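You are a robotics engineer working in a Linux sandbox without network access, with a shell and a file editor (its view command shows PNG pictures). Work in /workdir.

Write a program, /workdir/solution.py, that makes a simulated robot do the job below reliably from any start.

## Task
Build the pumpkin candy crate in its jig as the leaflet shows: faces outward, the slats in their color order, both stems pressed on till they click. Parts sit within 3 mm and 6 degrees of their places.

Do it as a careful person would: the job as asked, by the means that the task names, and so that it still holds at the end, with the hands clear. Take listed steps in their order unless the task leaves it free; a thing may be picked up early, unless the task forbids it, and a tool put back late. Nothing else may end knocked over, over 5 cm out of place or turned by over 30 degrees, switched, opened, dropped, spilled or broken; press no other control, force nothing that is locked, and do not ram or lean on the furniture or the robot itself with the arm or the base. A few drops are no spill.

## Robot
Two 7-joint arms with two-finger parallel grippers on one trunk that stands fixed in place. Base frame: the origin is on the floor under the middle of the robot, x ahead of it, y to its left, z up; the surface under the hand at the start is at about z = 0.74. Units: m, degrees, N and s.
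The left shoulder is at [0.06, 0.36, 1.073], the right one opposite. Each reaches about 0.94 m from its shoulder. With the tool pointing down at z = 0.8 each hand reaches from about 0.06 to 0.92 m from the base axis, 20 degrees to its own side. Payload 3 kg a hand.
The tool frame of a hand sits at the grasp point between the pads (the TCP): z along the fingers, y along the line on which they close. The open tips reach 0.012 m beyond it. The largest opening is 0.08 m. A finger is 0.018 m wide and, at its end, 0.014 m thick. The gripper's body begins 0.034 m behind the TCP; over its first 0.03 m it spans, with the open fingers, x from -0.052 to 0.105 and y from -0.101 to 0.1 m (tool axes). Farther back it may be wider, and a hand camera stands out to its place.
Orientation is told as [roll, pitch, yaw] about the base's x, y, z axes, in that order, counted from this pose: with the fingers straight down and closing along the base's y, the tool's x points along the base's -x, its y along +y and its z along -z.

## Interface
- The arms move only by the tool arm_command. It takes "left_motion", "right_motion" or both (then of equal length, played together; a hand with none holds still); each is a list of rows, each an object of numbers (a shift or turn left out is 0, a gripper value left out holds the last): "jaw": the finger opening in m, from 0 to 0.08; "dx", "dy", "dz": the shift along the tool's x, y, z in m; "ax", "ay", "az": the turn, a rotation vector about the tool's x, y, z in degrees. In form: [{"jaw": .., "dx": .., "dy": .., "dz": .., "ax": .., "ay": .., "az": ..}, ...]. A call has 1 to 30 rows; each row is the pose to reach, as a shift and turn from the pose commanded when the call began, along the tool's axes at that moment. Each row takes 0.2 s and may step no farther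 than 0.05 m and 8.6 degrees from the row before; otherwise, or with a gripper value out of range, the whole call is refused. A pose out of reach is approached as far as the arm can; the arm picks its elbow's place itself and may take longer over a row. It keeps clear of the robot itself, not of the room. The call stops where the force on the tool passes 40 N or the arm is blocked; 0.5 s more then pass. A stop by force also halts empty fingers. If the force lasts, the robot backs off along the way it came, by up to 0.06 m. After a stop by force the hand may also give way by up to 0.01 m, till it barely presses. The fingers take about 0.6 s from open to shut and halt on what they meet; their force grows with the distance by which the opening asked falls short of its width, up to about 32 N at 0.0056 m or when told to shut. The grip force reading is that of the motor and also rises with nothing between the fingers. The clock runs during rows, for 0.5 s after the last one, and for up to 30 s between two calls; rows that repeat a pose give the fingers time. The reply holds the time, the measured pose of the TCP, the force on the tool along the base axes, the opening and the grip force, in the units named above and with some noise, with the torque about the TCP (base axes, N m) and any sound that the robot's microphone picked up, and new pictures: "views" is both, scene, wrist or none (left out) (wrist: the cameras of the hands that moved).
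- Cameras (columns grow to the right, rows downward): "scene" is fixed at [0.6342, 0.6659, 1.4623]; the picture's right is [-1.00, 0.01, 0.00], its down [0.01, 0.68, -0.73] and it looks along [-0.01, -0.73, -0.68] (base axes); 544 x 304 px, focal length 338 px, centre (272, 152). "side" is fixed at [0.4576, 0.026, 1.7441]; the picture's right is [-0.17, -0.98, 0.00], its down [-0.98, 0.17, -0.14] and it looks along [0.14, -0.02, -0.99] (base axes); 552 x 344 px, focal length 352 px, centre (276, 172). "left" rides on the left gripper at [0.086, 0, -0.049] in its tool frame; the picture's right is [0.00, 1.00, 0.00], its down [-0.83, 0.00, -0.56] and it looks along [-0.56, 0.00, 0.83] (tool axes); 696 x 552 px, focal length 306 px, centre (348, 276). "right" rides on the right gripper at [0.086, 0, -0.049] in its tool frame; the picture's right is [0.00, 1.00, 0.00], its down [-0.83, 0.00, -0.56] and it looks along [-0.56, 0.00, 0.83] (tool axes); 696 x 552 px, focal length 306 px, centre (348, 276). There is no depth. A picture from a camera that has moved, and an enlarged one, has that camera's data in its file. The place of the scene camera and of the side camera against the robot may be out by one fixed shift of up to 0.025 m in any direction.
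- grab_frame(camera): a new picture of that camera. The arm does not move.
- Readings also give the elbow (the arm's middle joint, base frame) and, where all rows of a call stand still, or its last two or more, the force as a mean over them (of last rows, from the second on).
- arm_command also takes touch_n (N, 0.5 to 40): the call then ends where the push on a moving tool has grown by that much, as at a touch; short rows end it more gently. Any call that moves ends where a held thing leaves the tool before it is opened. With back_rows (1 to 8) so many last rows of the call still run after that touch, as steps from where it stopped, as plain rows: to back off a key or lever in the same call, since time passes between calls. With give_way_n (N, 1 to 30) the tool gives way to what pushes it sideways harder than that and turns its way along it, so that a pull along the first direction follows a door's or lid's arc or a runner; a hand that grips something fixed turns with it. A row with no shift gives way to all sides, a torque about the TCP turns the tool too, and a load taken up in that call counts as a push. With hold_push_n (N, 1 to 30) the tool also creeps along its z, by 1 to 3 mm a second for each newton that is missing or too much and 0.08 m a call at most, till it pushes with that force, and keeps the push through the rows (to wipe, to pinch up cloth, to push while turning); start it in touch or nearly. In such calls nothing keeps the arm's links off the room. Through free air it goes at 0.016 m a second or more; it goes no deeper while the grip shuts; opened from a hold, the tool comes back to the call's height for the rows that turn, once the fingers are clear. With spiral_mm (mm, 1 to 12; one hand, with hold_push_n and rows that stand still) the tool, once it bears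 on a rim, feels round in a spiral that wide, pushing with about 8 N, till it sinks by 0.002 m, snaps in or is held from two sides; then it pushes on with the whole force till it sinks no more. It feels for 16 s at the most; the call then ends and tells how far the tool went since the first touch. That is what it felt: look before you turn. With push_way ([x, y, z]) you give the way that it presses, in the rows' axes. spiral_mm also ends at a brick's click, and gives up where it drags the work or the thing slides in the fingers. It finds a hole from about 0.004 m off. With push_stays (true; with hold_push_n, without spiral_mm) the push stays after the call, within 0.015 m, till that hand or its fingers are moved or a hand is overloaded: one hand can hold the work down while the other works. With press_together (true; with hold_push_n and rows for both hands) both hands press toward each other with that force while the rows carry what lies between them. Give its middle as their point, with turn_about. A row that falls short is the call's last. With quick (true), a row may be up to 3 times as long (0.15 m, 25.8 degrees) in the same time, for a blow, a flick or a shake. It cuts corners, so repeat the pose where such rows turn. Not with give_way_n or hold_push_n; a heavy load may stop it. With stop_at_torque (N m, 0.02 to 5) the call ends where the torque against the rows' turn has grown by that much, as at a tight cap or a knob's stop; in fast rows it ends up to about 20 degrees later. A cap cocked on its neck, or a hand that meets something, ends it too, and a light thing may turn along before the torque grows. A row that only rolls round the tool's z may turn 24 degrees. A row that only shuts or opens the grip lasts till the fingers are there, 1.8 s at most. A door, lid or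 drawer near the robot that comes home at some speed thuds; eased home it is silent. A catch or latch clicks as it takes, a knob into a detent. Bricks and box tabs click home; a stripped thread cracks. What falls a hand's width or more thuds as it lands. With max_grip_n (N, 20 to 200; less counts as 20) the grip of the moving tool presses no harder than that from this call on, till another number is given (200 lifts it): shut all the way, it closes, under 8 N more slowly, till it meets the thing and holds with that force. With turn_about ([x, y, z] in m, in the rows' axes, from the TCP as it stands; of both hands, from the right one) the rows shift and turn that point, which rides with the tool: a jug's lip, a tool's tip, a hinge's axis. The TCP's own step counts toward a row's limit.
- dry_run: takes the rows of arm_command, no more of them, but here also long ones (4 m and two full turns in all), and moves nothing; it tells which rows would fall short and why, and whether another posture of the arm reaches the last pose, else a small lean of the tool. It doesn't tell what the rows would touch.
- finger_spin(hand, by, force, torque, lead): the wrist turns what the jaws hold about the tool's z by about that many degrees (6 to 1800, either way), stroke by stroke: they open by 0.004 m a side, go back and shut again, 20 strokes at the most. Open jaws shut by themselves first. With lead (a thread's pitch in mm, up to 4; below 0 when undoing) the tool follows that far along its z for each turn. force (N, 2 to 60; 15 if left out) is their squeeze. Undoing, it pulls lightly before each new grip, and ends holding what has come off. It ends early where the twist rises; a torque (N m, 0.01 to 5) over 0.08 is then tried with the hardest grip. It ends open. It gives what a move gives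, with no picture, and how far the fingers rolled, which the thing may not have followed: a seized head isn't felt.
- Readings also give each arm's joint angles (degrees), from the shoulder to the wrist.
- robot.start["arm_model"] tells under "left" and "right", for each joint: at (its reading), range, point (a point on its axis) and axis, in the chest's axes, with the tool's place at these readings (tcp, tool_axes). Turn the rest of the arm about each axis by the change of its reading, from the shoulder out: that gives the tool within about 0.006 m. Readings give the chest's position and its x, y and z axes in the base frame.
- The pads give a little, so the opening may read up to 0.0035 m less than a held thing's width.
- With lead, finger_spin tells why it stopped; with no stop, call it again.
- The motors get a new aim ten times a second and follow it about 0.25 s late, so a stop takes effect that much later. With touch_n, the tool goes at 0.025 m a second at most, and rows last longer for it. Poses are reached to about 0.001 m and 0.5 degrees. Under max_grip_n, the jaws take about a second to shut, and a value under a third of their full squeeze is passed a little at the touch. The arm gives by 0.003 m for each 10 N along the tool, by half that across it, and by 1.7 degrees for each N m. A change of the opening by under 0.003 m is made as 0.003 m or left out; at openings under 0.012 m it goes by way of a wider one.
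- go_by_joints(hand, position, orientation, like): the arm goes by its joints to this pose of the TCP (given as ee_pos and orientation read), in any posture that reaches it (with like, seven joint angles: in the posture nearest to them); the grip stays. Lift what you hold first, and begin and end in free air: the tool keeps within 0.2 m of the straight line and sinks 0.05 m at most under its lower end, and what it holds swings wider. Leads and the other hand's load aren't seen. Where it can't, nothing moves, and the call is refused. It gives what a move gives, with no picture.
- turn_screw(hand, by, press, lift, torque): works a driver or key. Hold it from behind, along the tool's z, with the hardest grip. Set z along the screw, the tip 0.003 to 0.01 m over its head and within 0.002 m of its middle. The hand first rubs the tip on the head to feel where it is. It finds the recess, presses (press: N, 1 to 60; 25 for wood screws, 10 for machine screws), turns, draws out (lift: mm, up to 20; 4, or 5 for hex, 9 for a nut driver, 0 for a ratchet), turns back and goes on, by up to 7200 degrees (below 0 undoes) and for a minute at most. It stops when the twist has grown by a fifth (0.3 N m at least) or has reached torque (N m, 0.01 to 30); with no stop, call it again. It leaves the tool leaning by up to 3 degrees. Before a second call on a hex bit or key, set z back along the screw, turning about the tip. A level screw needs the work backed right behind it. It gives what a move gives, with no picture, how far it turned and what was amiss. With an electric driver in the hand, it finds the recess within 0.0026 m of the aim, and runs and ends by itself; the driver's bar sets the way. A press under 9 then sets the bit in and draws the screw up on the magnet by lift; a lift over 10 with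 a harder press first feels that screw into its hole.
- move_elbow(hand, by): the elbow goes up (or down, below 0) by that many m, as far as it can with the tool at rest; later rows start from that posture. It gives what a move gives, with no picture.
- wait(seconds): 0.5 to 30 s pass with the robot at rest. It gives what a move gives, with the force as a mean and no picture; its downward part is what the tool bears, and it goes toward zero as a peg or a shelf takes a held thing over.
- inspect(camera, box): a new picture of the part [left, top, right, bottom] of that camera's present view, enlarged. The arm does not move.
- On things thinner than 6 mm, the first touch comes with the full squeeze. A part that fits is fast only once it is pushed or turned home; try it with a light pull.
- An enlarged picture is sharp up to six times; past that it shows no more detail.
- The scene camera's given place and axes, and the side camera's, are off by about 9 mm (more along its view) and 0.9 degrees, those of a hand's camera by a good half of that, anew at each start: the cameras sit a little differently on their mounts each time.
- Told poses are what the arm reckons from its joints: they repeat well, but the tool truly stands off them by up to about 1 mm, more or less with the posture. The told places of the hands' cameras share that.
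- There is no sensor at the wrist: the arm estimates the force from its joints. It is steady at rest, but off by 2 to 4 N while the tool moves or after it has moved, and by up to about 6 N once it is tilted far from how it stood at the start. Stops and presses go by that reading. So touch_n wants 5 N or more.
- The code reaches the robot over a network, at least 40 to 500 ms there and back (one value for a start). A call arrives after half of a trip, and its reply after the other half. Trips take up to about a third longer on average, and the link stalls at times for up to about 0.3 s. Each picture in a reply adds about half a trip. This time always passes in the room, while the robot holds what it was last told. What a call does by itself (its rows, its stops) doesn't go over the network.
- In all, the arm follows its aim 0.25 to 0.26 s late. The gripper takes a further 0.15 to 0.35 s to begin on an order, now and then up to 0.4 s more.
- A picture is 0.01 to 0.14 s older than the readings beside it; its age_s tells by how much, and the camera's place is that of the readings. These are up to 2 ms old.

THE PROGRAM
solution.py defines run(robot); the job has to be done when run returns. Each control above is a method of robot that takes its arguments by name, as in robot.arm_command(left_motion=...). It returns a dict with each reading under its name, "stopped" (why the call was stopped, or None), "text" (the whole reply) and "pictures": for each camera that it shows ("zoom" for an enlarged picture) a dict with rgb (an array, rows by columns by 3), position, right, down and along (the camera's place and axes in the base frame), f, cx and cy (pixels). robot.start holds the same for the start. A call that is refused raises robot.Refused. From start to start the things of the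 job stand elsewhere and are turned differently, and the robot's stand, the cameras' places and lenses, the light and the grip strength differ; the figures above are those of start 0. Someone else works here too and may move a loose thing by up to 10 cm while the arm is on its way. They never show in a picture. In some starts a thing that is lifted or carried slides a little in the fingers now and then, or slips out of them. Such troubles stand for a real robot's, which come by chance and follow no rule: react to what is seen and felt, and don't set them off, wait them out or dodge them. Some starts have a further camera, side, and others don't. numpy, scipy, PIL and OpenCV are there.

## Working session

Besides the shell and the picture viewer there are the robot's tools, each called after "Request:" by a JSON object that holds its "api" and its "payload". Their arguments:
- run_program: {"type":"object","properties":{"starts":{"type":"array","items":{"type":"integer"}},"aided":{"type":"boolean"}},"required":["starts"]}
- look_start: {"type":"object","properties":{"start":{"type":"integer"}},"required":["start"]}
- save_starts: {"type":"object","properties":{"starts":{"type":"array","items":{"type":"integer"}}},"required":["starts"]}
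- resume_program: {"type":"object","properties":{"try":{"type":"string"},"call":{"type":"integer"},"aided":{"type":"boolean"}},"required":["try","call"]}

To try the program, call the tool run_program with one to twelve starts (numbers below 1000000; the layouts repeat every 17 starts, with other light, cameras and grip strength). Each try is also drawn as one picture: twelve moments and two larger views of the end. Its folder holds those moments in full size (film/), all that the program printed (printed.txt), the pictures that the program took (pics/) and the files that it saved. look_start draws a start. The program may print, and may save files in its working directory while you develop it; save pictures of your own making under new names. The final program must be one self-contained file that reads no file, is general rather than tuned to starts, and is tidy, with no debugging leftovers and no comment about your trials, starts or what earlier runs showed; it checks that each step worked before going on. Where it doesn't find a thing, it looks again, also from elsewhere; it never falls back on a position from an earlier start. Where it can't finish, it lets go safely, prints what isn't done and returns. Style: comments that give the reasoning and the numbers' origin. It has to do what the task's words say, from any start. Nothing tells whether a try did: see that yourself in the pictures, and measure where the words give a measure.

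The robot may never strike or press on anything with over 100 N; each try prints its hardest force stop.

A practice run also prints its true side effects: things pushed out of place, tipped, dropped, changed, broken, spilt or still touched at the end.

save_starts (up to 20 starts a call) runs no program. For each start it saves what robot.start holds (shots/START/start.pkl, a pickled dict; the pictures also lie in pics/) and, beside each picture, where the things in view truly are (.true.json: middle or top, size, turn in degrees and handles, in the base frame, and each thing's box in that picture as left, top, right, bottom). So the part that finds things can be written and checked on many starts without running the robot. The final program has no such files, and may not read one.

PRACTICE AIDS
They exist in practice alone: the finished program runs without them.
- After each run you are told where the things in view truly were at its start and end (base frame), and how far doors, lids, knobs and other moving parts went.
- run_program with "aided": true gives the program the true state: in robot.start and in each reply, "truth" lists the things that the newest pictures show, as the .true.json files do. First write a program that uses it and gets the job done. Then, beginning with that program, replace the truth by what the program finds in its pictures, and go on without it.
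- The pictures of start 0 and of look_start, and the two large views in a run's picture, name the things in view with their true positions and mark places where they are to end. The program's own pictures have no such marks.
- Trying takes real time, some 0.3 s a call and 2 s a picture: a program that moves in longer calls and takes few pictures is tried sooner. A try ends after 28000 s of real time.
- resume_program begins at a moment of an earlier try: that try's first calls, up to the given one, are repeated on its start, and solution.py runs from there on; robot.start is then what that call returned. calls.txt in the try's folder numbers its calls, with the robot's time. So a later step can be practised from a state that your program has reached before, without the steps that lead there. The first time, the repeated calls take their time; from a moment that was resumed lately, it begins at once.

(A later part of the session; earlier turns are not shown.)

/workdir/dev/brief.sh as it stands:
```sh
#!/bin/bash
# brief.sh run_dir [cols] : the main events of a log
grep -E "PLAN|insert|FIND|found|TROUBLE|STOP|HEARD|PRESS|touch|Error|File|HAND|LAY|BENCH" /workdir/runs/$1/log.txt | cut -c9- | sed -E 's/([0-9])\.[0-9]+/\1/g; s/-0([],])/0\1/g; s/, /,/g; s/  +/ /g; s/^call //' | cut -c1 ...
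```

Request:
{"api": "run_program", "payload": {"starts": [36,37,38,39,40,41,42,43,44,45,46,47]}}

```text
start 36: the program ran to its end; ended at 1157 s after 630 calls; force stops 0; side effects: none; picture: runs/025_start36/film.png
truly, at the start (base frame, m): pumpkin end middle [0.766, -0.13, 0.815], turned 90.0 degrees; crate divider middle [0.606, -0.13, 0.794], turned -90.0 degrees; pumpkin end middle [0.766, -0.215, 0.815], turned -90.0 degrees; crate divider middle [0.606, -0.215, 0.794], turned -90.0 degrees; black crate slat middle [0.66, 0.295, 0.765], turned -90.0 degrees; black crate slat middle [0.786, 0.295, 0.765], turned -90.0 degrees; green crate slat middle [0.576, 0.295, 0.765], turned -90.0 degrees; green crate slat middle [0.702, 0.295, 0.765], turned -90.0 degrees; purple crate slat middle [0.618, 0.295, 0.765], turned -90.0 degrees; purple crate slat middle [0.744, 0.295, 0.765], turned -90.0 degrees; dowel handle middle [0.595, 0.06, 0.765], turned -90.0 degrees; pumpkin stem middle [0.596, 0.182, 0.772], turned -90.0 degrees; pumpkin stem middle [0.643, -0.074, 0.76], turned 159.0 degrees; crate assembly board middle [0.701, 0.06, 0.753], turned -90.0 degrees; pumpkin lid middle [0.786, -0.365, 0.777], turned -90.0 degrees; folded orange t-shirt middle [0.706, 0.546, 0.771], turned -89.0 degrees
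truly, at the end (base frame, m): pumpkin end middle [0.751, 0.143, 0.817], turned 90.0 degrees; crate divider middle [0.751, 0.085, 0.796], turned -90.0 degrees; pumpkin end middle [0.751, -0.021, 0.817], turned -90.0 degrees; crate divider middle [0.751, 0.037, 0.796], turned -90.0 degrees; black crate slat middle [0.703, 0.061, 0.782], turned -90.0 degrees; black crate slat middle [0.799, 0.06, 0.782], turned -90.0 degrees; green crate slat middle [0.703, 0.061, 0.808], turned -90.0 degrees; green crate slat middle [0.799, 0.06, 0.808], turned -90.0 degrees; purple crate slat middle [0.703, 0.06, 0.834], turned -90.0 degrees; purple crate slat middle [0.799, 0.061, 0.834], turned -90.0 degrees; dowel handle middle [0.751, 0.061, 0.873], turned -90.0 degrees; pumpkin stem middle [0.751, -0.026, 0.89], turned -89.0 degrees; pumpkin stem middle [0.751, 0.147, 0.89], turned -167.0 degrees
placed 13 calls 630 cpu 216 | [  170]    STOP stopped in row 4 (right hand): the held thing left the tool; the commanded pose is now the measured one | [  170] call 481 TROUBLE it slipped from the fingers

start 37: the program ran to its end; ended at 1249 s after 660 calls; force stops 0; side effects: none; picture: runs/025_start37/film.png
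truly, at the start (base frame, m): pumpkin end middle [0.766, -0.18, 0.815], turned 90.0 degrees; crate divider middle [0.606, -0.18, 0.794], turned -90.0 degrees; pumpkin end middle [0.766, -0.265, 0.815], turned -90.0 degrees; crate divider middle [0.606, -0.265, 0.794], turned -90.0 degrees; black crate slat middle [0.66, 0.245, 0.765], turned -90.0 degrees; black crate slat middle [0.786, 0.245, 0.765], turned -90.0 degrees; green crate slat middle [0.576, 0.245, 0.765], turned -90.0 degrees; green crate slat middle [0.702, 0.245, 0.765], turned -90.0 degrees; purple crate slat middle [0.618, 0.245, 0.765], turned -90.0 degrees; purple crate slat middle [0.744, 0.245, 0.765], turned -90.0 degrees; dowel handle middle [0.595, 0.01, 0.765], turned -90.0 degrees; pumpkin stem middle [0.66, -0.048, 0.76], turned 100.0 degrees; pumpkin stem middle [0.596, -0.112, 0.772], turned -90.0 degrees; pumpkin lid middle [0.786, -0.415, 0.777], turned -90.0 degrees; crate assembly board middle [0.701, 0.01, 0.753], turned -90.0 degrees; plywood bat middle [0.858, -0.415, 0.776], turned -90.0 degrees
truly, at the end (base frame, m): pumpkin end middle [0.751, 0.093, 0.817], turned 90.0 degrees; crate divider middle [0.751, 0.034, 0.796], turned -90.0 degrees; pumpkin end middle [0.751, -0.071, 0.817], turned -90.0 degrees; crate divider middle [0.751, -0.013, 0.796], turned -90.0 degrees; black crate slat middle [0.704, 0.01, 0.782], turned -90.0 degrees; black crate slat middle [0.8, 0.011, 0.782], turned -90.0 degrees; green crate slat middle [0.703, 0.01, 0.808], turned -90.0 degrees; green crate slat middle [0.8, 0.011, 0.808], turned -90.0 degrees; purple crate slat middle [0.703, 0.01, 0.834], turned -90.0 degrees; purple crate slat middle [0.8, 0.011, 0.834], turned -90.0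 degrees; dowel handle middle [0.751, 0.011, 0.873], turned -90.0 degrees; pumpkin stem middle [0.751, 0.097, 0.89], turned -16.0 degrees; pumpkin stem middle [0.751, -0.076, 0.89], turned -90.0 degrees
placed 13 calls 660 cpu 256 | [   63]    STOP stopped in row 5 (left hand): the held thing left the tool; the commanded pose is now the measured one | [   63] call 76 TROUBLE it slipped from the fingers

start 38: the program ran to its end; ended at 1115 s after 641 calls; force stops 0; side effects: none; picture: runs/025_start38/film.png
truly, at the start (base frame, m): pumpkin end middle [0.766, -0.13, 0.815], turned 90.0 degrees; crate divider middle [0.606, -0.13, 0.794], turned -90.0 degrees; pumpkin end middle [0.766, -0.215, 0.815], turned -90.0 degrees; crate divider middle [0.606, -0.215, 0.794], turned -90.0 degrees; black crate slat middle [0.66, 0.295, 0.765], turned -90.0 degrees; black crate slat middle [0.786, 0.295, 0.765], turned -90.0 degrees; green crate slat middle [0.576, 0.295, 0.765], turned -90.0 degrees; green crate slat middle [0.702, 0.295, 0.765], turned -90.0 degrees; purple crate slat middle [0.618, 0.295, 0.765], turned -90.0 degrees; purple crate slat middle [0.744, 0.295, 0.765], turned -90.0 degrees; dowel handle middle [0.595, 0.06, 0.765], turned -90.0 degrees; pumpkin stem middle [0.563, 0.182, 0.76], turned 170.0 degrees; pumpkin stem middle [0.757, -0.081, 0.76], turned 3.0 degrees; crate assembly board middle [0.701, 0.06, 0.753], turned -90.0 degrees; crate floor middle [0.751, 0.06, 0.759], turned -90.0 degrees; pumpkin lid middle [0.786, -0.365, 0.777], turned -90.0 degrees
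truly, at the end (base frame, m): pumpkin end middle [0.751, 0.143, 0.817], turned 90.0 degrees; crate divider middle [0.751, 0.085, 0.796], turned -90.0 degrees; pumpkin end middle [0.751, -0.021, 0.817], turned -90.0 degrees; crate divider middle [0.751, 0.037, 0.796], turned -90.0 degrees; black crate slat middle [0.703, 0.06, 0.782], turned -90.0 degrees; black crate slat middle [0.799, 0.061, 0.782], turned -90.0 degrees; green crate slat middle [0.703, 0.061, 0.808], turned -90.0 degrees; green crate slat middle [0.799, 0.061, 0.808], turned -90.0 degrees; purple crate slat middle [0.703, 0.06, 0.834], turned -90.0 degrees; purple crate slat middle [0.799, 0.06, 0.834], turned -90.0 degrees; dowel handle middle [0.751, 0.061, 0.873], turned -90.0 degrees; pumpkin stem middle [0.751, -0.026, 0.89], turned -106.0 degrees; pumpkin stem middle [0.751, 0.147, 0.89], turned 88.0 degrees
placed 13 calls 641 cpu 215 |

start 39: the program ran to its end; ended at 1083 s after 546 calls; force stops 0; side effects: none; picture: runs/025_start39/film.png
truly, at the start (base frame, m): pumpkin end middle [0.766, -0.28, 0.815], turned 90.0 degrees; crate divider middle [0.606, -0.28, 0.794], turned -90.0 degrees; pumpkin end middle [0.766, -0.365, 0.815], turned -90.0 degrees; crate divider middle [0.606, -0.365, 0.794], turned -90.0 degrees; black crate slat middle [0.66, 0.145, 0.765], turned -90.0 degrees; black crate slat middle [0.786, 0.145, 0.765], turned -90.0 degrees; green crate slat middle [0.576, 0.145, 0.765], turned -90.0 degrees; green crate slat middle [0.702, 0.145, 0.765], turned -90.0 degrees; purple crate slat middle [0.618, 0.145, 0.765], turned -90.0 degrees; purple crate slat middle [0.744, 0.145, 0.765], turned -90.0 degrees; dowel handle middle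 [0.595, -0.09, 0.765], turned -90.0 degrees; pumpkin stem middle [0.596, 0.032, 0.772], turned -90.0 degrees; pumpkin stem middle [0.681, -0.225, 0.76], turned 19.0 degrees; folded orange t-shirt middle [0.706, 0.396, 0.771], turned -89.0 degrees; folded orange t-shirt middle [0.716, 0.4, 0.75], turned -91.0 degrees; crate floor middle [0.751, -0.09, 0.759], turned -90.0 degrees
truly, at the end (base frame, m): pumpkin end middle [0.766, -0.28, 0.815], turned 90.0 degrees; crate divider middle [0.606, -0.28, 0.794], turned -90.0 degrees; pumpkin end middle [0.766, -0.365, 0.815], turned -90.0 degrees; crate divider middle [0.606, -0.365, 0.794], turned -90.0 degrees; black crate slat middle [0.66, 0.145, 0.765], turned -90.0 degrees; black crate slat middle [0.786, 0.145, 0.765], turned -90.0 degrees; green crate slat middle [0.576, 0.145, 0.765], turned -90.0 degrees; green crate slat middle [0.702, 0.145, 0.765], turned -90.0 degrees; purple crate slat middle [0.618, 0.145, 0.765], turned -90.0 degrees; purple crate slat middle [0.744, 0.145, 0.765], turned -90.0 degrees; dowel handle middle [0.595, -0.09, 0.765], turned -90.0 degrees; pumpkin stem middle [0.596, 0.032, 0.772], turned -90.0 degrees; pumpkin stem middle [0.647, -0.005, 0.76], turned 162.0 degrees
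placed 0 calls 546 cpu 277 | LE it is nowhere to be seen | [  153] call 290 TROUBLE it is nowhere to be seen | [  184] call 354 TROUBLE it is nowhere to be seen | [  217] call 418 TROUBLE it is nowhere to be seen | [  247] call 482 TROUBLE it is nowhere to be seen | [  277] call 546 TROUBLE it is nowhere to be seen | [  277] call 546 TROUBLE the stem could not be put in place | Not finished: the stem could not be put in place

start 40: the program ran to its end; ended at 1481 s after 1314 calls; force stops 0; side effects: cr stem1 on the floor; picture: runs/025_start40/film.png
truly, at the start (base frame, m): pumpkin end middle [0.766, -0.13, 0.815], turned 90.0 degrees; crate divider middle [0.606, -0.13, 0.794], turned -90.0 degrees; pumpkin end middle [0.766, -0.215, 0.815], turned -90.0 degrees; crate divider middle [0.606, -0.215, 0.794], turned -90.0 degrees; black crate slat middle [0.66, 0.295, 0.765], turned -90.0 degrees; black crate slat middle [0.786, 0.295, 0.765], turned -90.0 degrees; green crate slat middle [0.576, 0.295, 0.765], turned -90.0 degrees; green crate slat middle [0.702, 0.295, 0.765], turned -90.0 degrees; purple crate slat middle [0.618, 0.295, 0.765], turned -90.0 degrees; purple crate slat middle [0.744, 0.295, 0.765], turned -90.0 degrees; dowel handle middle [0.595, 0.06, 0.765], turned -90.0 degrees; pumpkin stem middle [0.596, 0.182, 0.772], turned -90.0 degrees; pumpkin stem middle [0.733, -0.286, 0.751], turned -87.0 degrees; crate floor middle [0.751, 0.06, 0.759], turned -90.0 degrees; folded orange t-shirt middle [0.706, 0.546, 0.771], turned -89.0 degrees; crate assembly board middle [0.701, 0.06, 0.753], turned -90.0 degrees
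truly, at the end (base frame, m): pumpkin end middle [0.751, 0.143, 0.817], turned 90.0 degrees; crate divider middle [0.751, 0.085, 0.796], turned -90.0 degrees; pumpkin end middle [0.752, -0.021, 0.817], turned -90.0 degrees; crate divider middle [0.751, 0.036, 0.796], turned -90.0 degrees; black crate slat middle [0.703, 0.061, 0.782], turned -90.0 degrees; black crate slat middle [0.799, 0.061, 0.782], turned -90.0 degrees; green crate slat middle [0.703, 0.06, 0.808], turned -90.0 degrees; green crate slat middle [0.799, 0.06, 0.808], turned -90.0 degrees; purple crate slat middle [0.704, 0.061, 0.834], turned -90.0 degrees; purple crate slat middle [0.799, 0.061, 0.834], turned -90.0 degrees; dowel handle middle [0.751, 0.061, 0.873], turned -90.0 degrees; pumpkin stem middle [0.236, 0.153, 0.011], turned -178.0 degrees; pumpkin stem middle [0.733, -0.286, 0.751], turned -87.0 degrees
placed 11 calls 1314 cpu 383 | is nowhere to be seen | [  261] call 1116 TROUBLE it is nowhere to be seen | [  292] call 1164 TROUBLE it is nowhere to be seen | [  323] call 1211 TROUBLE it is nowhere to be seen | [  353] call 1259 TROUBLE it is nowhere to be seen | [  383] call 1314 TROUBLE it is nowhere to be seen | [  383] call 1314 TROUBLE the stem could not be put in place | Not finished: the stem could not be put in place

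start 41: the program ran to its end; ended at 1476 s after 1213 calls; force stops 0; side effects: none; picture: runs/025_start41/film.png
truly, at the start (base frame, m): pumpkin end middle [0.766, -0.28, 0.815], turned 90.0 degrees; crate divider middle [0.606, -0.28, 0.794], turned -90.0 degrees; pumpkin end middle [0.766, -0.365, 0.815], turned -90.0 degrees; crate divider middle [0.606, -0.365, 0.794], turned -90.0 degrees; black crate slat middle [0.66, 0.145, 0.765], turned -90.0 degrees; black crate slat middle [0.786, 0.145, 0.765], turned -90.0 degrees; green crate slat middle [0.576, 0.145, 0.765], turned -90.0 degrees; green crate slat middle [0.702, 0.145, 0.765], turned -90.0 degrees; purple crate slat middle [0.618, 0.145, 0.765], turned -90.0 degrees; purple crate slat middle [0.744, 0.145, 0.765], turned -90.0 degrees; dowel handle middle [0.595, -0.09, 0.765], turned -90.0 degrees; pumpkin stem middle [0.596, 0.032, 0.772], turned -90.0 degrees; pumpkin stem middle [0.52, -0.316, 0.751], turned 176.0 degrees; pumpkin lid middle [0.786, -0.515, 0.777], turned -90.0 degrees; folded orange t-shirt middle [0.706, 0.396, 0.771], turned -89.0 degrees; crate assembly board middle [0.701, -0.09, 0.753], turned -90.0 degrees
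truly, at the end (base frame, m): pumpkin end middle [0.752, -0.007, 0.817], turned 90.0 degrees; crate divider middle [0.751, -0.066, 0.796], turned -90.0 degrees; pumpkin end middle [0.752, -0.171, 0.817], turned -90.0 degrees; crate divider middle [0.752, -0.114, 0.796], turned -90.0 degrees; black crate slat middle [0.8, -0.089, 0.782], turned -90.0 degrees; black crate slat middle [0.704, -0.09, 0.782], turned 90.0 degrees; green crate slat middle [0.8, -0.09, 0.808], turned -90.0 degrees; green crate slat middle [0.703, -0.089, 0.808], turned -90.0 degrees; purple crate slat middle [0.8, -0.09, 0.834], turned -90.0 degrees; purple crate slat middle [0.704, -0.09, 0.834], turned -90.0 degrees; dowel handle middle [0.752, -0.088, 0.873], turned -90.0 degrees; pumpkin stem middle [0.752, -0.176, 0.89], turned -90.0 degrees; pumpkin stem middle [0.752, -0.003, 0.89], turned 134.0 degrees
placed 13 calls 1213 cpu 235 | [   70]    STOP stopped in row 9 (left hand): the held thing left the tool; the commanded pose is now the measured one | [   70] call 173 TROUBLE it slipped from the fingers

start 42: the program ran to its end; ended at 1249 s after 722 calls; force stops 0; side effects: none; picture: runs/025_start42/film.png
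truly, at the start (base frame, m): pumpkin end middle [0.766, -0.28, 0.815], turned 90.0 degrees; crate divider middle [0.606, -0.28, 0.794], turned -90.0 degrees; pumpkin end middle [0.766, -0.365, 0.815], turned -90.0 degrees; crate divider middle [0.606, -0.365, 0.794], turned -90.0 degrees; black crate slat middle [0.66, 0.145, 0.765], turned -90.0 degrees; black crate slat middle [0.786, 0.145, 0.765], turned -90.0 degrees; green crate slat middle [0.576, 0.145, 0.765], turned -90.0 degrees; green crate slat middle [0.702, 0.145, 0.765], turned -90.0 degrees; purple crate slat middle [0.618, 0.145, 0.765], turned -90.0 degrees; purple crate slat middle [0.744, 0.145, 0.765], turned -90.0 degrees; dowel handle middle [0.595, -0.09, 0.765], turned -90.0 degrees; pumpkin stem middle [0.596, 0.032, 0.772], turned -90.0 degrees; pumpkin stem middle [0.568, -0.167, 0.76], turned 113.0 degrees
truly, at the end (base frame, m): pumpkin end middle [0.751, -0.008, 0.817], turned 90.0 degrees; crate divider middle [0.751, -0.066, 0.796], turned -90.0 degrees; pumpkin end middle [0.751, -0.172, 0.817], turned -90.0 degrees; crate divider middle [0.751, -0.114, 0.796], turned -90.0 degrees; black crate slat middle [0.799, -0.09, 0.782], turned -90.0 degrees; black crate slat middle [0.704, -0.089, 0.782], turned -90.0 degrees; green crate slat middle [0.8, -0.089, 0.808], turned -90.0 degrees; green crate slat middle [0.704, -0.089, 0.808], turned -90.0 degrees; purple crate slat middle [0.799, -0.09, 0.834], turned -90.0 degrees; purple crate slat middle [0.704, -0.089, 0.834], turned -90.0 degrees; dowel handle middle [0.752, -0.089, 0.873], turned -90.0 degrees; pumpkin stem middle [0.751, -0.176, 0.89], turned -90.0 degrees; pumpkin stem middle [0.751, -0.003, 0.89], turned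 -46.0 degrees
placed 13 calls 722 cpu 256 | [   96]    STOP stopped in row 10 (right hand): the held thing left the tool; the commanded pose is now the measured one | [   96] call 251 TROUBLE it slipped from the fingers | [  106]    STOP stopped in row 5 (right hand): the held thing left the tool; the commanded pose is now the measured one | [  106] call 278 TROUBLE it slipped from the fingers

start 43: the program ran to its end; ended at 1277 s after 606 calls; force stops 0; side effects: none; picture: runs/025_start43/film.png
truly, at the start (base frame, m): pumpkin end middle [0.766, -0.13, 0.815], turned 90.0 degrees; crate divider middle [0.606, -0.13, 0.794], turned -90.0 degrees; pumpkin end middle [0.766, -0.215, 0.815], turned -90.0 degrees; crate divider middle [0.606, -0.215, 0.794], turned -90.0 degrees; black crate slat middle [0.66, 0.295, 0.765], turned -90.0 degrees; black crate slat middle [0.786, 0.295, 0.765], turned -90.0 degrees; green crate slat middle [0.576, 0.295, 0.765], turned -90.0 degrees; green crate slat middle [0.702, 0.295, 0.765], turned -90.0 degrees; purple crate slat middle [0.618, 0.295, 0.765], turned -90.0 degrees; purple crate slat middle [0.744, 0.295, 0.765], turned -90.0 degrees; dowel handle middle [0.595, 0.06, 0.765], turned -90.0 degrees; pumpkin stem middle [0.596, 0.182, 0.772], turned -90.0 degrees; pumpkin stem middle [0.645, -0.055, 0.76], turned 163.0 degrees; pumpkin lid middle [0.786, -0.365, 0.777], turned -90.0 degrees; crate floor middle [0.751, 0.06, 0.759], turned -90.0 degrees; crate assembly board middle [0.701, 0.06, 0.753], turned -90.0 degrees
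truly, at the end (base frame, m): pumpkin end middle [0.752, 0.143, 0.817], turned 90.0 degrees; crate divider middle [0.751, 0.084, 0.796], turned -90.0 degrees; pumpkin end middle [0.752, -0.021, 0.817], turned -90.0 degrees; crate divider middle [0.751, 0.036, 0.796], turned -90.0 degrees; black crate slat middle [0.704, 0.061, 0.782], turned -90.0 degrees; black crate slat middle [0.8, 0.062, 0.782], turned -90.0 degrees; green crate slat middle [0.704, 0.06, 0.808], turned -90.0 degrees; green crate slat middle [0.8, 0.061, 0.808], turned -90.0 degrees; purple crate slat middle [0.704, 0.06, 0.834], turned -90.0 degrees; purple crate slat middle [0.799, 0.061, 0.834], turned -90.0 degrees; dowel handle middle [0.752, 0.06, 0.873], turned -90.0 degrees; pumpkin stem middle [0.752, 0.147, 0.89], turned -90.0 degrees; pumpkin stem middle [0.752, -0.026, 0.89], turned -105.0 degrees
placed 13 calls 606 cpu 200 |

start 44: the program ran to its end; ended at 917 s after 561 calls; force stops 0; side effects: none; picture: runs/025_start44/film.png
truly, at the start (base frame, m): pumpkin end middle [0.766, -0.23, 0.815], turned 90.0 degrees; crate divider middle [0.606, -0.23, 0.794], turned -90.0 degrees; pumpkin end middle [0.766, -0.315, 0.815], turned -90.0 degrees; crate divider middle [0.606, -0.315, 0.794], turned -90.0 degrees; black crate slat middle [0.66, 0.195, 0.765], turned -90.0 degrees; black crate slat middle [0.786, 0.195, 0.765], turned -90.0 degrees; green crate slat middle [0.576, 0.195, 0.765], turned -90.0 degrees; green crate slat middle [0.702, 0.195, 0.765], turned -90.0 degrees; purple crate slat middle [0.618, 0.195, 0.765], turned -90.0 degrees; purple crate slat middle [0.744, 0.195, 0.765], turned -90.0 degrees; dowel handle middle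 [0.595, -0.04, 0.765], turned -90.0 degrees; pumpkin stem middle [0.596, 0.082, 0.772], turned -90.0 degrees; pumpkin stem middle [0.638, -0.181, 0.76], turned -18.0 degrees; crate assembly board middle [0.701, -0.04, 0.753], turned -90.0 degrees; crate floor middle [0.751, -0.04, 0.759], turned -90.0 degrees; pumpkin lid middle [0.786, -0.465, 0.777], turned -90.0 degrees
truly, at the end (base frame, m): pumpkin end middle [0.751, 0.043, 0.817], turned 90.0 degrees; crate divider middle [0.751, -0.015, 0.796], turned -90.0 degrees; pumpkin end middle [0.751, -0.121, 0.817], turned -90.0 degrees; crate divider middle [0.751, -0.063, 0.796], turned -90.0 degrees; black crate slat middle [0.799, -0.039, 0.782], turned -90.0 degrees; black crate slat middle [0.703, -0.04, 0.782], turned -90.0 degrees; green crate slat middle [0.799, -0.039, 0.808], turned -90.0 degrees; green crate slat middle [0.703, -0.039, 0.808], turned -90.0 degrees; purple crate slat middle [0.799, -0.039, 0.834], turned -90.0 degrees; purple crate slat middle [0.703, -0.04, 0.834], turned -90.0 degrees; dowel handle middle [0.751, -0.039, 0.873], turned -90.0 degrees; pumpkin stem middle [0.751, 0.047, 0.89], turned -90.0 degrees; pumpkin stem middle [0.752, -0.126, 0.89], turned 15.0 degrees
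placed 13 calls 561 cpu 172 |

start 45: the program ran to its end; ended at 1490 s after 1799 calls; force stops 0; side effects: cr black1 is still touched; picture: runs/025_start45/film.png
truly, at the start (base frame, m): pumpkin end middle [0.766, -0.23, 0.815], turned 90.0 degrees; crate divider middle [0.606, -0.23, 0.794], turned -90.0 degrees; pumpkin end middle [0.766, -0.315, 0.815], turned -90.0 degrees; crate divider middle [0.606, -0.315, 0.794], turned -90.0 degrees; black crate slat middle [0.66, 0.195, 0.765], turned -90.0 degrees; black crate slat middle [0.786, 0.195, 0.765], turned -90.0 degrees; green crate slat middle [0.576, 0.195, 0.765], turned -90.0 degrees; green crate slat middle [0.702, 0.195, 0.765], turned -90.0 degrees; purple crate slat middle [0.618, 0.195, 0.765], turned -90.0 degrees; purple crate slat middle [0.744, 0.195, 0.765], turned -90.0 degrees; dowel handle middle [0.595, -0.04, 0.765], turned -90.0 degrees; pumpkin stem middle [0.572, 0.07, 0.76], turned 34.0 degrees; pumpkin stem middle [0.848, -0.177, 0.76], turned 32.0 degrees; crate floor middle [0.751, -0.04, 0.759], turned -90.0 degrees; pumpkin lid middle [0.786, -0.465, 0.777], turned -90.0 degrees; crate assembly board middle [0.701, -0.04, 0.753], turned -90.0 degrees
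truly, at the end (base frame, m): pumpkin end middle [0.751, 0.042, 0.817], turned 90.0 degrees; crate divider middle [0.606, -0.23, 0.794], turned -90.0 degrees; pumpkin end middle [0.751, -0.121, 0.817], turned -90.0 degrees; crate divider middle [0.606, -0.315, 0.794], turned -90.0 degrees; black crate slat middle [0.559, -0.322, 1.166], turned 60.0 degrees; black crate slat middle [0.703, -0.04, 0.782], turned -90.0 degrees; green crate slat middle [0.576, 0.195, 0.765], turned -90.0 degrees; green crate slat middle [0.702, 0.195, 0.765], turned -90.0 degrees; purple crate slat middle [0.618, 0.195, 0.765], turned -90.0 degrees; purple crate slat middle [0.744, 0.195, 0.765], turned -90.0 degrees; dowel handle middle [0.595, -0.04, 0.765], turned -90.0 degrees; pumpkin stem middle [0.572, 0.07, 0.76], turned 35.0 degrees; pumpkin stem middle [0.643, -0.115, 0.76], turned 93.0 degrees
placed 3 calls 1799 cpu 238 | [   97]    STOP stopped in row 11 (right hand): the held thing left the tool; the commanded pose is now the measured one | [   97] call 208 TROUBLE it slipped from the fingers | [  238] call 1797 TROUBLE the black slat could not be put in place | Not finished: the black slat could not be put in place | [  238] call 1799 TROUBLE there is nowhere to lay it

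start 46: the program ran to its end; ended at 1162 s after 580 calls; force stops 0; side effects: none; picture: runs/025_start46/film.png
truly, at the start (base frame, m): pumpkin end middle [0.766, -0.28, 0.815], turned 90.0 degrees; crate divider middle [0.606, -0.28, 0.794], turned -90.0 degrees; pumpkin end middle [0.766, -0.365, 0.815], turned -90.0 degrees; crate divider middle [0.606, -0.365, 0.794], turned -90.0 degrees; black crate slat middle [0.66, 0.145, 0.765], turned -90.0 degrees; black crate slat middle [0.786, 0.145, 0.765], turned -90.0 degrees; green crate slat middle [0.576, 0.145, 0.765], turned -90.0 degrees; green crate slat middle [0.702, 0.145, 0.765], turned -90.0 degrees; purple crate slat middle [0.618, 0.145, 0.765], turned -90.0 degrees; purple crate slat middle [0.744, 0.145, 0.765], turned -90.0 degrees; dowel handle middle [0.595, -0.09, 0.765], turned -90.0 degrees; pumpkin stem middle [0.596, 0.032, 0.772], turned -90.0 degrees; pumpkin stem middle [0.55, -0.217, 0.76], turned -116.0 degrees; folded orange t-shirt middle [0.706, 0.396, 0.771], turned -89.0 degrees; folded orange t-shirt middle [0.716, 0.4, 0.75], turned -91.0 degrees; crate assembly board middle [0.701, -0.09, 0.753], turned -90.0 degrees
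truly, at the end (base frame, m): pumpkin end middle [0.751, -0.007, 0.817], turned 90.0 degrees; crate divider middle [0.751, -0.065, 0.796], turned -90.0 degrees; pumpkin end middle [0.751, -0.171, 0.817], turned -90.0 degrees; crate divider middle [0.751, -0.113, 0.796], turned -90.0 degrees; black crate slat middle [0.799, -0.089, 0.782], turned -90.0 degrees; black crate slat middle [0.703, -0.089, 0.782], turned -90.0 degrees; green crate slat middle [0.8, -0.089, 0.808], turned -90.0 degrees; green crate slat middle [0.704, -0.089, 0.808], turned -90.0 degrees; purple crate slat middle [0.8, -0.089, 0.834], turned -90.0 degrees; purple crate slat middle [0.704, -0.089, 0.834], turned -90.0 degrees; dowel handle middle [0.751, -0.089, 0.873], turned -90.0 degrees; pumpkin stem middle [0.668, -0.06, 0.768], turned -90.0 degrees; pumpkin stem middle [0.549, -0.217, 0.76], turned -120.0 degrees
placed 11 calls 580 cpu 213 | 57] call 498 TROUBLE no hand can get at it | [  170] call 514 TROUBLE no hand can get at it | [  185] call 531 TROUBLE no hand can get at it | [  196] call 547 TROUBLE no hand can get at it | [  204] call 564 TROUBLE no hand can get at it | [  213] call 580 TROUBLE no hand can get at it | [  213] call 580 TROUBLE the stem could not be put in place | Not finished: the stem could not be put in place

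start 47: the program ran to its end; ended at 1073 s after 710 calls; force stops 0; side effects: none; picture: runs/025_start47/film.png
truly, at the start (base frame, m): pumpkin end middle [0.766, -0.28, 0.815], turned 90.0 degrees; crate divider middle [0.606, -0.28, 0.794], turned -90.0 degrees; pumpkin end middle [0.766, -0.365, 0.815], turned -90.0 degrees; crate divider middle [0.606, -0.365, 0.794], turned -90.0 degrees; black crate slat middle [0.66, 0.145, 0.765], turned -90.0 degrees; black crate slat middle [0.786, 0.145, 0.765], turned -90.0 degrees; green crate slat middle [0.576, 0.145, 0.765], turned -90.0 degrees; green crate slat middle [0.702, 0.145, 0.765], turned -90.0 degrees; purple crate slat middle [0.618, 0.145, 0.765], turned -90.0 degrees; purple crate slat middle [0.744, 0.145, 0.765], turned -90.0 degrees; dowel handle middle [0.595, -0.09, 0.765], turned -90.0 degrees; pumpkin stem middle [0.596, 0.032, 0.772], turned -90.0 degrees; pumpkin stem middle [0.564, -0.226, 0.76], turned 141.0 degrees; crate floor middle [0.751, -0.09, 0.759], turned -90.0 degrees; folded orange t-shirt middle [0.706, 0.396, 0.771], turned -89.0 degrees; crate assembly board middle [0.701, -0.09, 0.753], turned -90.0 degrees
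truly, at the end (base frame, m): pumpkin end middle [0.751, -0.007, 0.817], turned 90.0 degrees; crate divider middle [0.751, -0.065, 0.796], turned -90.0 degrees; pumpkin end middle [0.752, -0.171, 0.817], turned -90.0 degrees; crate divider middle [0.751, -0.113, 0.796], turned -90.0 degrees; black crate slat middle [0.8, -0.09, 0.782], turned -90.0 degrees; black crate slat middle [0.704, -0.089, 0.782], turned -90.0 degrees; green crate slat middle [0.799, -0.09, 0.808], turned -90.0 degrees; green crate slat middle [0.704, -0.089, 0.808], turned -90.0 degrees; purple crate slat middle [0.8, -0.089, 0.834], turned -90.0 degrees; purple crate slat middle [0.703, -0.089, 0.834], turned -90.0 degrees; dowel handle middle [0.752, -0.089, 0.873], turned -90.0 degrees; pumpkin stem middle [0.752, -0.175, 0.89], turned -90.0 degrees; pumpkin stem middle [0.751, -0.002, 0.89], turned 76.0 degrees
placed 13 calls 710 cpu 248 |
```

```bash
cd /workdir; head -60 runs/025_start39/log.txt | cut -c9-210
```

```text
      J 6 right [-2, -18, -8, 125, 8, 69, -73] elbow [0.0429, -0.37, 1.3989] at [0.5331, -0.4202, 1.1612] [0.0, -10.8, 60.0]
  survey v001
kit [750.9, -89.5, 768.4, 0.0, -0.0, 0.0] mounts [ 4.88  0.44  6.19 -0.29 -0.26 -0.39] [ 4.97  0.32  0.18 -0.19  0.25  0.05] 12 views; ends [1, -1]
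  v002 sup 0.73  [0.0, 0.0, 0.0, 0.0, 0.0, 0.0] bias [-0.2 -0.2 -0.1] [-0.2  0.  -0. ]
  v003 sup 0.73  [0.0, 0.0, 0.0, 0.0, 0.0, 0.0] bias [0.1 0.1 0.1] [-0.  -0.4  0. ]
  v004 sup 0.75  [0.0, 0.0, 0.0, 0.0, 0.0, 0.0] bias [ 0.1 -0.  -0.2] [0.  0.1 0. ]
slats [35, -91, -49, -175, -7, -133]
call 38 FIND stem
  close-ups of [ -68. -133.   -8.] 4
  v005 sup 0.50 stem [-75.4, -142.5, -6.3, 112.9, 52.8, 163.3] bias [-0.1  0.  -0.8] [ 0.4  0.3 -0.4]
  v006 sup 0.50 stem [-75.4, -142.5, -6.3, 113.3, 53.7, 163.8] bias [-0.1  0.  -0.8] [ 0.4  0.4 -0.4]
  found [-75.4, -142.5, -6.3, -180.0, 76.5, -125.3] axis [ 0.56  0.79 -0.23]
call 50 FIND stem
      J 53 right [-1, -17, -8, 125, 8, 69, -72] elbow [0.045, -0.371, 1.399] at [0.5361, -0.4147, 1.1611] [0.2, -10.6, 59.9]
  close-ups of [-156.  122.    7.] 4
  v007 sup 0.50 stem [-155.0, 122.0, -5.8, 0.1, 0.1, -0.3] bias [-0.9  0.1 -0. ] [-0.4  0.4  1.5]
  v008 sup 0.16 stem [-155.2, 122.2, 2.9, 0.1, -0.1, -0.7] bias [-1.   0.1 -0.1] [-0.4  0.7  1.9]
  found [-155.0, 122.0, -5.8, 0.1, 0.1, -0.3] axis [ 0. -0.  1.]
      J 68 left [9, -17, 2, 126, 10, 64, -52] elbow [0.0451, 0.3591, 1.3987] at [0.534, 0.2362, 1.1602] [0.0, -10.8, -59.9]
call 71 PLAN stem right cost 11.3 drop 0 w 30 grip [-5.2, 0.9, 8.5, -114.8, -57.5, 111.3] from [-70.6, -134.3, -3.1, 0.3, 0.5, 84.7] to [-111.5, 79.1, -3.5, 0.0, 0.0, -150.0] slack 162 122
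  v009 sup 0.55 stem [-75.3, -142.5, -6.4, -179.8, 76.3, -125.2] bias [-0.4  0.2  0.3]
call 83 LAY [-111.7, 79.5, 57.2, -0.1, -0.1, -149.6]
call 83 FIND stem
  close-ups of [-113.   81.   -0.] 4
  v010 sup 0.43 stem [-96.8, 89.4, -6.8, 174.4, 77.0, 25.7] bias [-0.3  0.2  0. ] [-0.2  0.3  0.5]
  v011 sup 0.50 stem [-155.1, 122.0, -5.9, 0.0, 0.1, 0.1] bias [-0.2  0.1  0.1] [0.2 0.2 0.4]
  v012 sup 0.43 stem [-96.8, 89.4, -6.8, 104.1, -23.5, -64.3] bias [-0.3  0.2  0. ] [-0.1  0.3  0.5]
  v013 sup 0.42 stem [-96.8, 89.4, -6.9, 112.1, -53.8, -76.7] bias [-0.3  0.2  0.1] [0.  0.2 0.5]
      J 100 left [9, -17, 3, 126, 10, 64, -52] elbow [0.047, 0.3579, 1.3991] at [0.5359, 0.2367, 1.161] [0.1, -10.8, -60.0]
  close-ups of [-155.  122.    6.] 0
  survey v014
  close-ups of [-107.   83.   -9.] 4
  v015 sup 0.51 stem [-155.1, 122.0, -5.8, -0.0, 0.1, 0.2] bias [-0.4 -0.   0.3] [0.3 0.  0.3]
      J 147 left [9, -17, 2, 126, 10, 64, -52] elbow [0.0469, 0.359, 1.3991] at [0.5358, 0.2369, 1.1605] [-0.1, -11.0, -59.9]
  close-ups of [-155.  122.    6.] 0
  close-ups of [-100.   82.  -27.] 0
  close-ups of [-115.   87.    7.] 4
  v016 sup 0.51 stem [-155.1, 122.0, -5.6, 0.0, 0.1, -0.2] bias [-0.5  0.3 -0.1] [-0.3  0.2  0.5]
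      J 162 left [8, -17, 3, 126, 10, 64, -53] elbow [0.048, 0.3579, 1.399] at [0.536, 0.2373, 1.1597] [-0.4, -10.9, -59.9]
  close-ups of [-155.  122.    6.] 0
call 162 TROUBLE it is nowhere to be seen
with the stem: it is nowhere to be seen.
  regroup [750.9, -89.5, 768.4, 0.0, -0.0, 0.0]
call 164 FIND stem
  close-ups of [-155.  122.    0.] 0
  survey v017
  close-ups of [-107.   84.   -9.] 4
  v018 sup 0.50 stem [-155.1, 122.0, -5.9, -0.0, 0.0, -0.1] bias [-0.3 -0.1  0.3] [0.3 0.2 0.4]
      J 211 left [9, -17, 2, 126, 10, 64, -52] elbow [0.045, 0.3589, 1.3988] at [0.5335, 0.2363, 1.1611] [-0.1, -10.9, -59.8]
  close-ups of [-155.  122.    6.] 0
  close-ups of [-111.   75.    7.] 4
  v019 sup 0.52 stem [-155.1, 122.0, -5.6, -0.1, 0.1, -0.0] bias [-0.2  0.1  0.3] [-0.3  0.2  0.3]
      J 226 left [9, -17, 3, 126, 10, 64, -52] elbow [0.046, 0.3578, 1.3992] at [0.5347, 0.2351, 1.1609] [0.3, -10.7, -60.1]
  close-ups of [-155.  122.    6.] 0
  close-ups of [-106.   74.  -25.] 0
call 226 TROUBLE it is nowhere to be seen
with the stem: it is nowhere to be seen.
  regroup [750.9, -89.5, 768.4, 0.0, -0.0, 0.0]
call 228 FIND stem
  close-ups of [-155.  122.    0.] 0
```

```bash
cd /workdir; sed -n '/^slats/,/PLAN end/p' runs/025_start40/log.txt | cut -c9-200 | head -40; sed -n '/FIND stem/,/PLAN end/p' runs/025_start40/log.txt | cut -c9-200 | grep -v " J " | head -30;  dev/brief.sh 025_start40 200 | sed -n '/PLAN dowel/,$p' | head -30
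```

```text
call 37 FIND stem
  close-ups of [-157.  121.    7.] 4
  v005 sup 0.54 stem [-155.1, 122.0, -6.0, 0.0, 0.2, 0.1] bias [-2.  -0.1  0.2] [ 0.1  0.  -0.4]
  v006 sup 0.17 stem [-155.4, 121.8, 3.0, 0.1, 0.0, 0.6] bias [-2.   0.   0.1] [ 0.1  0.  -0.3]
  found [-155.1, 122.0, -6.0, 0.0, 0.2, 0.1] axis [ 0. -0.  1.]
call 49 FIND stem
  close-ups of [ -14. -345.  -21.] 4
  v007 sup 0.36 stem [-26.9, -347.9, -15.4, 103.2, 6.4, 98.2] bias [ 0.1 -0.2 -0.8] [ 0.2  0.5 -1.2]
  v008 sup 0.08 stem [-9.9, -351.8, -18.6, -162.2, 74.8, -45.8] bias [ 0.8  0.3 -1.3] [ 0.7  0.6 -1.3]
  v009 sup 0.35 stem [-26.9, -347.9, -15.7, 103.3, 7.3, 98.4] bias [ 0.3 -0.2 -0.8] [ 0.4  0.6 -1.3]
  found [-26.9, -347.9, -15.7, -180.0, 76.8, -173.3] axis [ 0.97  0.11 -0.23]
call 77 PLAN end right cost 9.9 drop 0 w 20 grip [0.0, 0.0, 99.0, 0.0, -30.0, 0.0] from [15.0, -190.0, 97.0, 0.0, -30.0, 0.0] to [0.0, 82.0, 99.0, 0.0, -30.0, 0.0] slack 148 26
call 1000 FIND stem
  close-ups of [-156.  121.    0.] 4
  v090 sup 0.02 stem [-154.4, 121.7, -7.1, 0.0, -0.0, -0.0] bias [-1.6 -0.1  0.6] [ 0.   0.1 -0.4]
  v091 sup 0.06 stem [-207.4, 133.3, -38.5, -17.7, -35.5, 40.9] bias [-1.6 -0.1  0.5] [ 0.   0.1 -0.4]
  v092 sup 0.07 stem [-206.8, 116.7, -38.3, -30.9, -26.6, 46.9] bias [-1.6 -0.2  0.5] [ 0.   0.  -0.4]
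  survey v093
  close-ups of [112. -65. -29.] 0
  close-ups of [111. -48. -22.] 1
  close-ups of [126. -11.  11.] 3
  v094 sup 0.00 stem [89.0, 1.7, -33.3, -22.8, -9.4, 36.6] bias [-0.9 -0.5 -0.1] [ 0.2  0.5 -1. ]
  v095 sup 0.01 stem [89.2, -19.2, -37.6, 21.9, 0.2, -141.5] bias [-0.8 -0.5 -0.1] [-0.   0.5 -0.9]
call 1059 TROUBLE it is nowhere to be seen
with the stem: it is nowhere to be seen.
  regroup [751.2, 60.1, 769.5, 0.0, -0.1, 0.1]
call 1063 FIND stem
  close-ups of [-156.  121.    0.] 4
  v096 sup 0.02 stem [-154.7, 122.1, -6.9, 0.2, -0.0, -0.0] bias [-0.7  0.4  0.4] [ 0.1  0.2 -0.2]
  v097 sup 0.03 stem [-165.6, 179.6, -35.3, 29.3, 24.9, -122.2] bias [-1.3  0.2  0.4] [ 0.1  0.2 -0.2]
964 PLAN dowel left cost 1 drop 0 w 12 grip [0,0,1,0,0,180] from [-156,0,-3,0,0,-90] to [0,0,105,0,0,-90] slack 184 54
971 insert dowel left cost 0 drop 0 w 12 grip [0,0,1,0,0,180] from [-155,1,21,0,0,-90] to [0,0,105,0,0,-89] slack 189 54
989 PLAN stem left cost 1 drop 1 w 23 grip [0,0,21,0,0,0] from [-155,121,15,0,0,0] to [0,86,134,0,0,0] slack 235 83
996 insert stem left cost 1 drop 1 w 23 grip [0,0,21,0,0,0] from [-155,121,39,0,0,0] to [0,86,134,0,0,0] slack 239 83
 STOP stopped in row 6 (left hand): the held thing left the tool; the commanded pose is now the measured one
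997 TROUBLE it slipped from the fingers
 HEARD thud,thud
1000 FIND stem
1059 TROUBLE it is nowhere to be seen
1063 FIND stem
1116 TROUBLE it is nowhere to be seen
1118 FIND stem
1164 TROUBLE it is nowhere to be seen
1166 FIND stem
1211 TROUBLE it is nowhere to be seen
1213 FIND stem
1259 TROUBLE it is nowhere to be seen
1261 FIND stem
1314 TROUBLE it is nowhere to be seen
1314 TROUBLE the stem could not be put in place
```

```bash
cd /workdir; dev/brief.sh 025_start45 200 | sed -n '/PLAN black/,$p' | head -24; echo; sed -n '/call 208 TROUBLE/,$p' runs/025_start45/log.txt | grep -c dry;  sed -n '/call 208 TROUBLE/,$p' runs/025_start45/log.txt | grep dry | cut -c9-200 | awk 'NR%60==1' | head -20
```

```text
168 PLAN black slat left cost 11 drop 0 w 6 grip [47,0,12,0,15,180] from [35,282,8,0,15,-90] to [-47,46,25,0,15,-90] slack 55 42
175 insert black slat left cost 0 drop 0 w 6 grip [47,0,12,0,15,180] from [34,281,33,0,15,-90] to [-47,46,25,0,15,-90] slack 58 42
199 PLAN black slat right cost 22 drop 4 w 6 grip [-47,0,12,0,0,0] from [-91,188,8,0,0,90] to [47,-46,29,0,0,89] slack 15 16
207 insert black slat right cost 9 drop 4 w 6 grip [-47,0,12,0,0,0] from [-90,189,32,0,0,90] to [47,-46,29,0,0,89] slack 17 16
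 STOP stopped in row 11 (right hand): the held thing left the tool; the commanded pose is now the measured one
 HEARD thud
208 TROUBLE it slipped from the fingers
211 FIND black slat
 found [-66,194,4,179,8,90] axis [ 0 -0 0]
261 PLAN black slat left cost 9 drop 0 w 6 grip [-68,0,-9,180,15,180] from [-66,128,23,0,-23,-90] to None slack 147 147
308 HANDOVER black slat right cost 17 drop 0 w 26 grip [72,-5,0,-90,0,180] from [-235,15,162,44,10,16] to None slack 246 246
446 HANDOVER black slat left cost 1 drop 0 w 6 grip [-20,0,9,0,0,0] from [-213,58,151,-45,0,-17] to None slack 247 247
496 HANDOVER black slat right cost 12 drop 0 w 6 grip [68,0,9,0,-45,180] from [-170,-1,167,0,-22,90] to None slack 232 232
565 HANDOVER black slat left cost 1 drop 0 w 6 grip [-20,0,9,0,-5,0] from [-170,81,135,0,-25,-90] to None slack 236 236
614 HANDOVER black slat right cost 12 drop 0 w 26 grip [50,-5,0,90,0,0] from [-138,24,146,44,3,-16] to None slack 241 241
734 HANDOVER black slat left cost 1 drop 0 w 6 grip [-32,0,9,0,0,0] from [-208,55,151,-45,0,-15] to None slack 247 247
784 HANDOVER black slat right cost 10 drop 0 w 26 grip [50,-5,0,-90,0,180] from [-132,23,149,-45,0,164] to None slack 240 240
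933 HANDOVER black slat left cost 1 drop 0 w 6 grip [-32,0,9,0,0,0] from [-208,55,151,-45,0,-15] to None slack 247 247
984 HANDOVER black slat right cost 10 drop 0 w 26 grip [50,-5,0,-90,0,180] from [-132,23,149,-45,0,164] to None slack 240 240
1134 HANDOVER black slat left cost 1 drop 0 w 6 grip [-32,0,9,0,0,0] from [-208,55,151,-45,0,-15] to None slack 247 247
1185 HANDOVER black slat right cost 10 drop 0 w 26 grip [50,-5,0,-90,0,180] from [-132,23,149,-45,0,164] to None slack 240 240
1334 HANDOVER black slat left cost 1 drop 0 w 6 grip [-32,0,9,0,0,0] from [-208,55,151,-45,0,-15] to None slack 247 247
1385 HANDOVER black slat right cost 10 drop 0 w 26 grip [50,-5,0,-90,0,180] from [-132,23,149,-45,0,164] to None slack 240 240
1534 HANDOVER black slat left cost 1 drop 0 w 6 grip [-32,0,9,0,0,0] from [-208,55,151,-45,0,-15] to None slack 247 247

0
```

```bash
cd /workdir; sed -n '/FIND stem/,/PLAN end/p' runs/025_start46/log.txt | cut -c9-200 | grep -v " J " | head -14; dev/brief.sh 025_start46 200 | sed -n '/PLAN dowel/,$p' | head -14
```

```text
call 38 FIND stem
  close-ups of [-156.  122.    5.] 4
  v005 sup 0.52 stem [-155.0, 121.9, -5.8, 0.0, 0.2, 0.1] bias [-0.5  0.3  0.1] [ 0.1 -0.1  0.5]
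  v006 sup 0.14 stem [-155.3, 121.5, 2.9, 0.0, -0.0, 0.7] bias [-0.6  0.4  0.1] [ 0.4 -0.1  0.3]
  found [-155.0, 121.9, -5.8, 0.0, 0.2, 0.1] axis [ 0. -0.  1.]
call 50 FIND stem
  close-ups of [-205. -129.   -9.] 4
  v007 sup 0.02 stem [-155.0, -121.8, -7.1, -0.0, -0.8, 0.0] bias [-0.6  0.3  0. ] [-1.2 -0.8  1.9]
  v008 sup 0.41 stem [-193.3, -125.1, -6.6, 180.0, 77.3, 14.3] bias [-0.5  0.3 -0.1] [-0.7 -0.3  1.3]
  v009 sup 0.12 stem [-220.9, -127.8, -10.2, 73.5, -64.5, 107.4] bias [-0.6  0.3  0. ] [-1.1 -0.8  1.9]
  v010 sup 0.37 stem [-193.3, -125.0, -6.1, 134.5, 69.7, -32.8] bias [-0.5  0.3 -0.1] [-0.1 -0.2  0.5]
  found [-193.3, -125.0, -6.1, 180.0, 75.9, 14.5] axis [-0.94 -0.24 -0.24]
call 71 PLAN end right cost 1.6 drop 0 w 20 grip [0.0, 0.0, 89.0, 0.0, -0.0, 0.0] from [15.0, -190.0, 87.0, 0.0, -0.0, 0.0] to [0.0, 82.0, 89.0, 0.0, -0.0, 0.0] slack 97 32
call 484 FIND stem
442 PLAN dowel right cost 1 drop 0 w 12 grip [0,0,1,0,0,0] from [-156,0,-3,0,0,90] to [0,0,105,0,0,89] slack 198 65
449 insert dowel right cost 0 drop 0 w 12 grip [0,0,1,0,0,0] from [-156,0,22,0,0,89] to [0,0,105,0,0,89] slack 203 65
473 PLAN stem right cost 2 drop 1 w 23 grip [0,0,21,0,0,30] from [-155,121,15,0,0,30] to [0,-86,134,0,0,29] slack 137 92
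480 insert stem right cost 2 drop 1 w 23 grip [0,0,21,0,0,30] from [-155,120,40,0,0,30] to [0,-86,134,0,0,29] slack 140 92
 STOP stopped in row 14 (right hand): the held thing left the tool; the commanded pose is now the measured one
 HEARD thud
481 TROUBLE it slipped from the fingers
484 FIND stem
 found [-84,28,-9,3,-5,-152] axis [0 0 0]
498 TROUBLE no hand can get at it
500 FIND stem
 found [-84,28,-9,3,-5,-150] axis [0 0 0]
514 TROUBLE no hand can get at it
516 FIND stem
```

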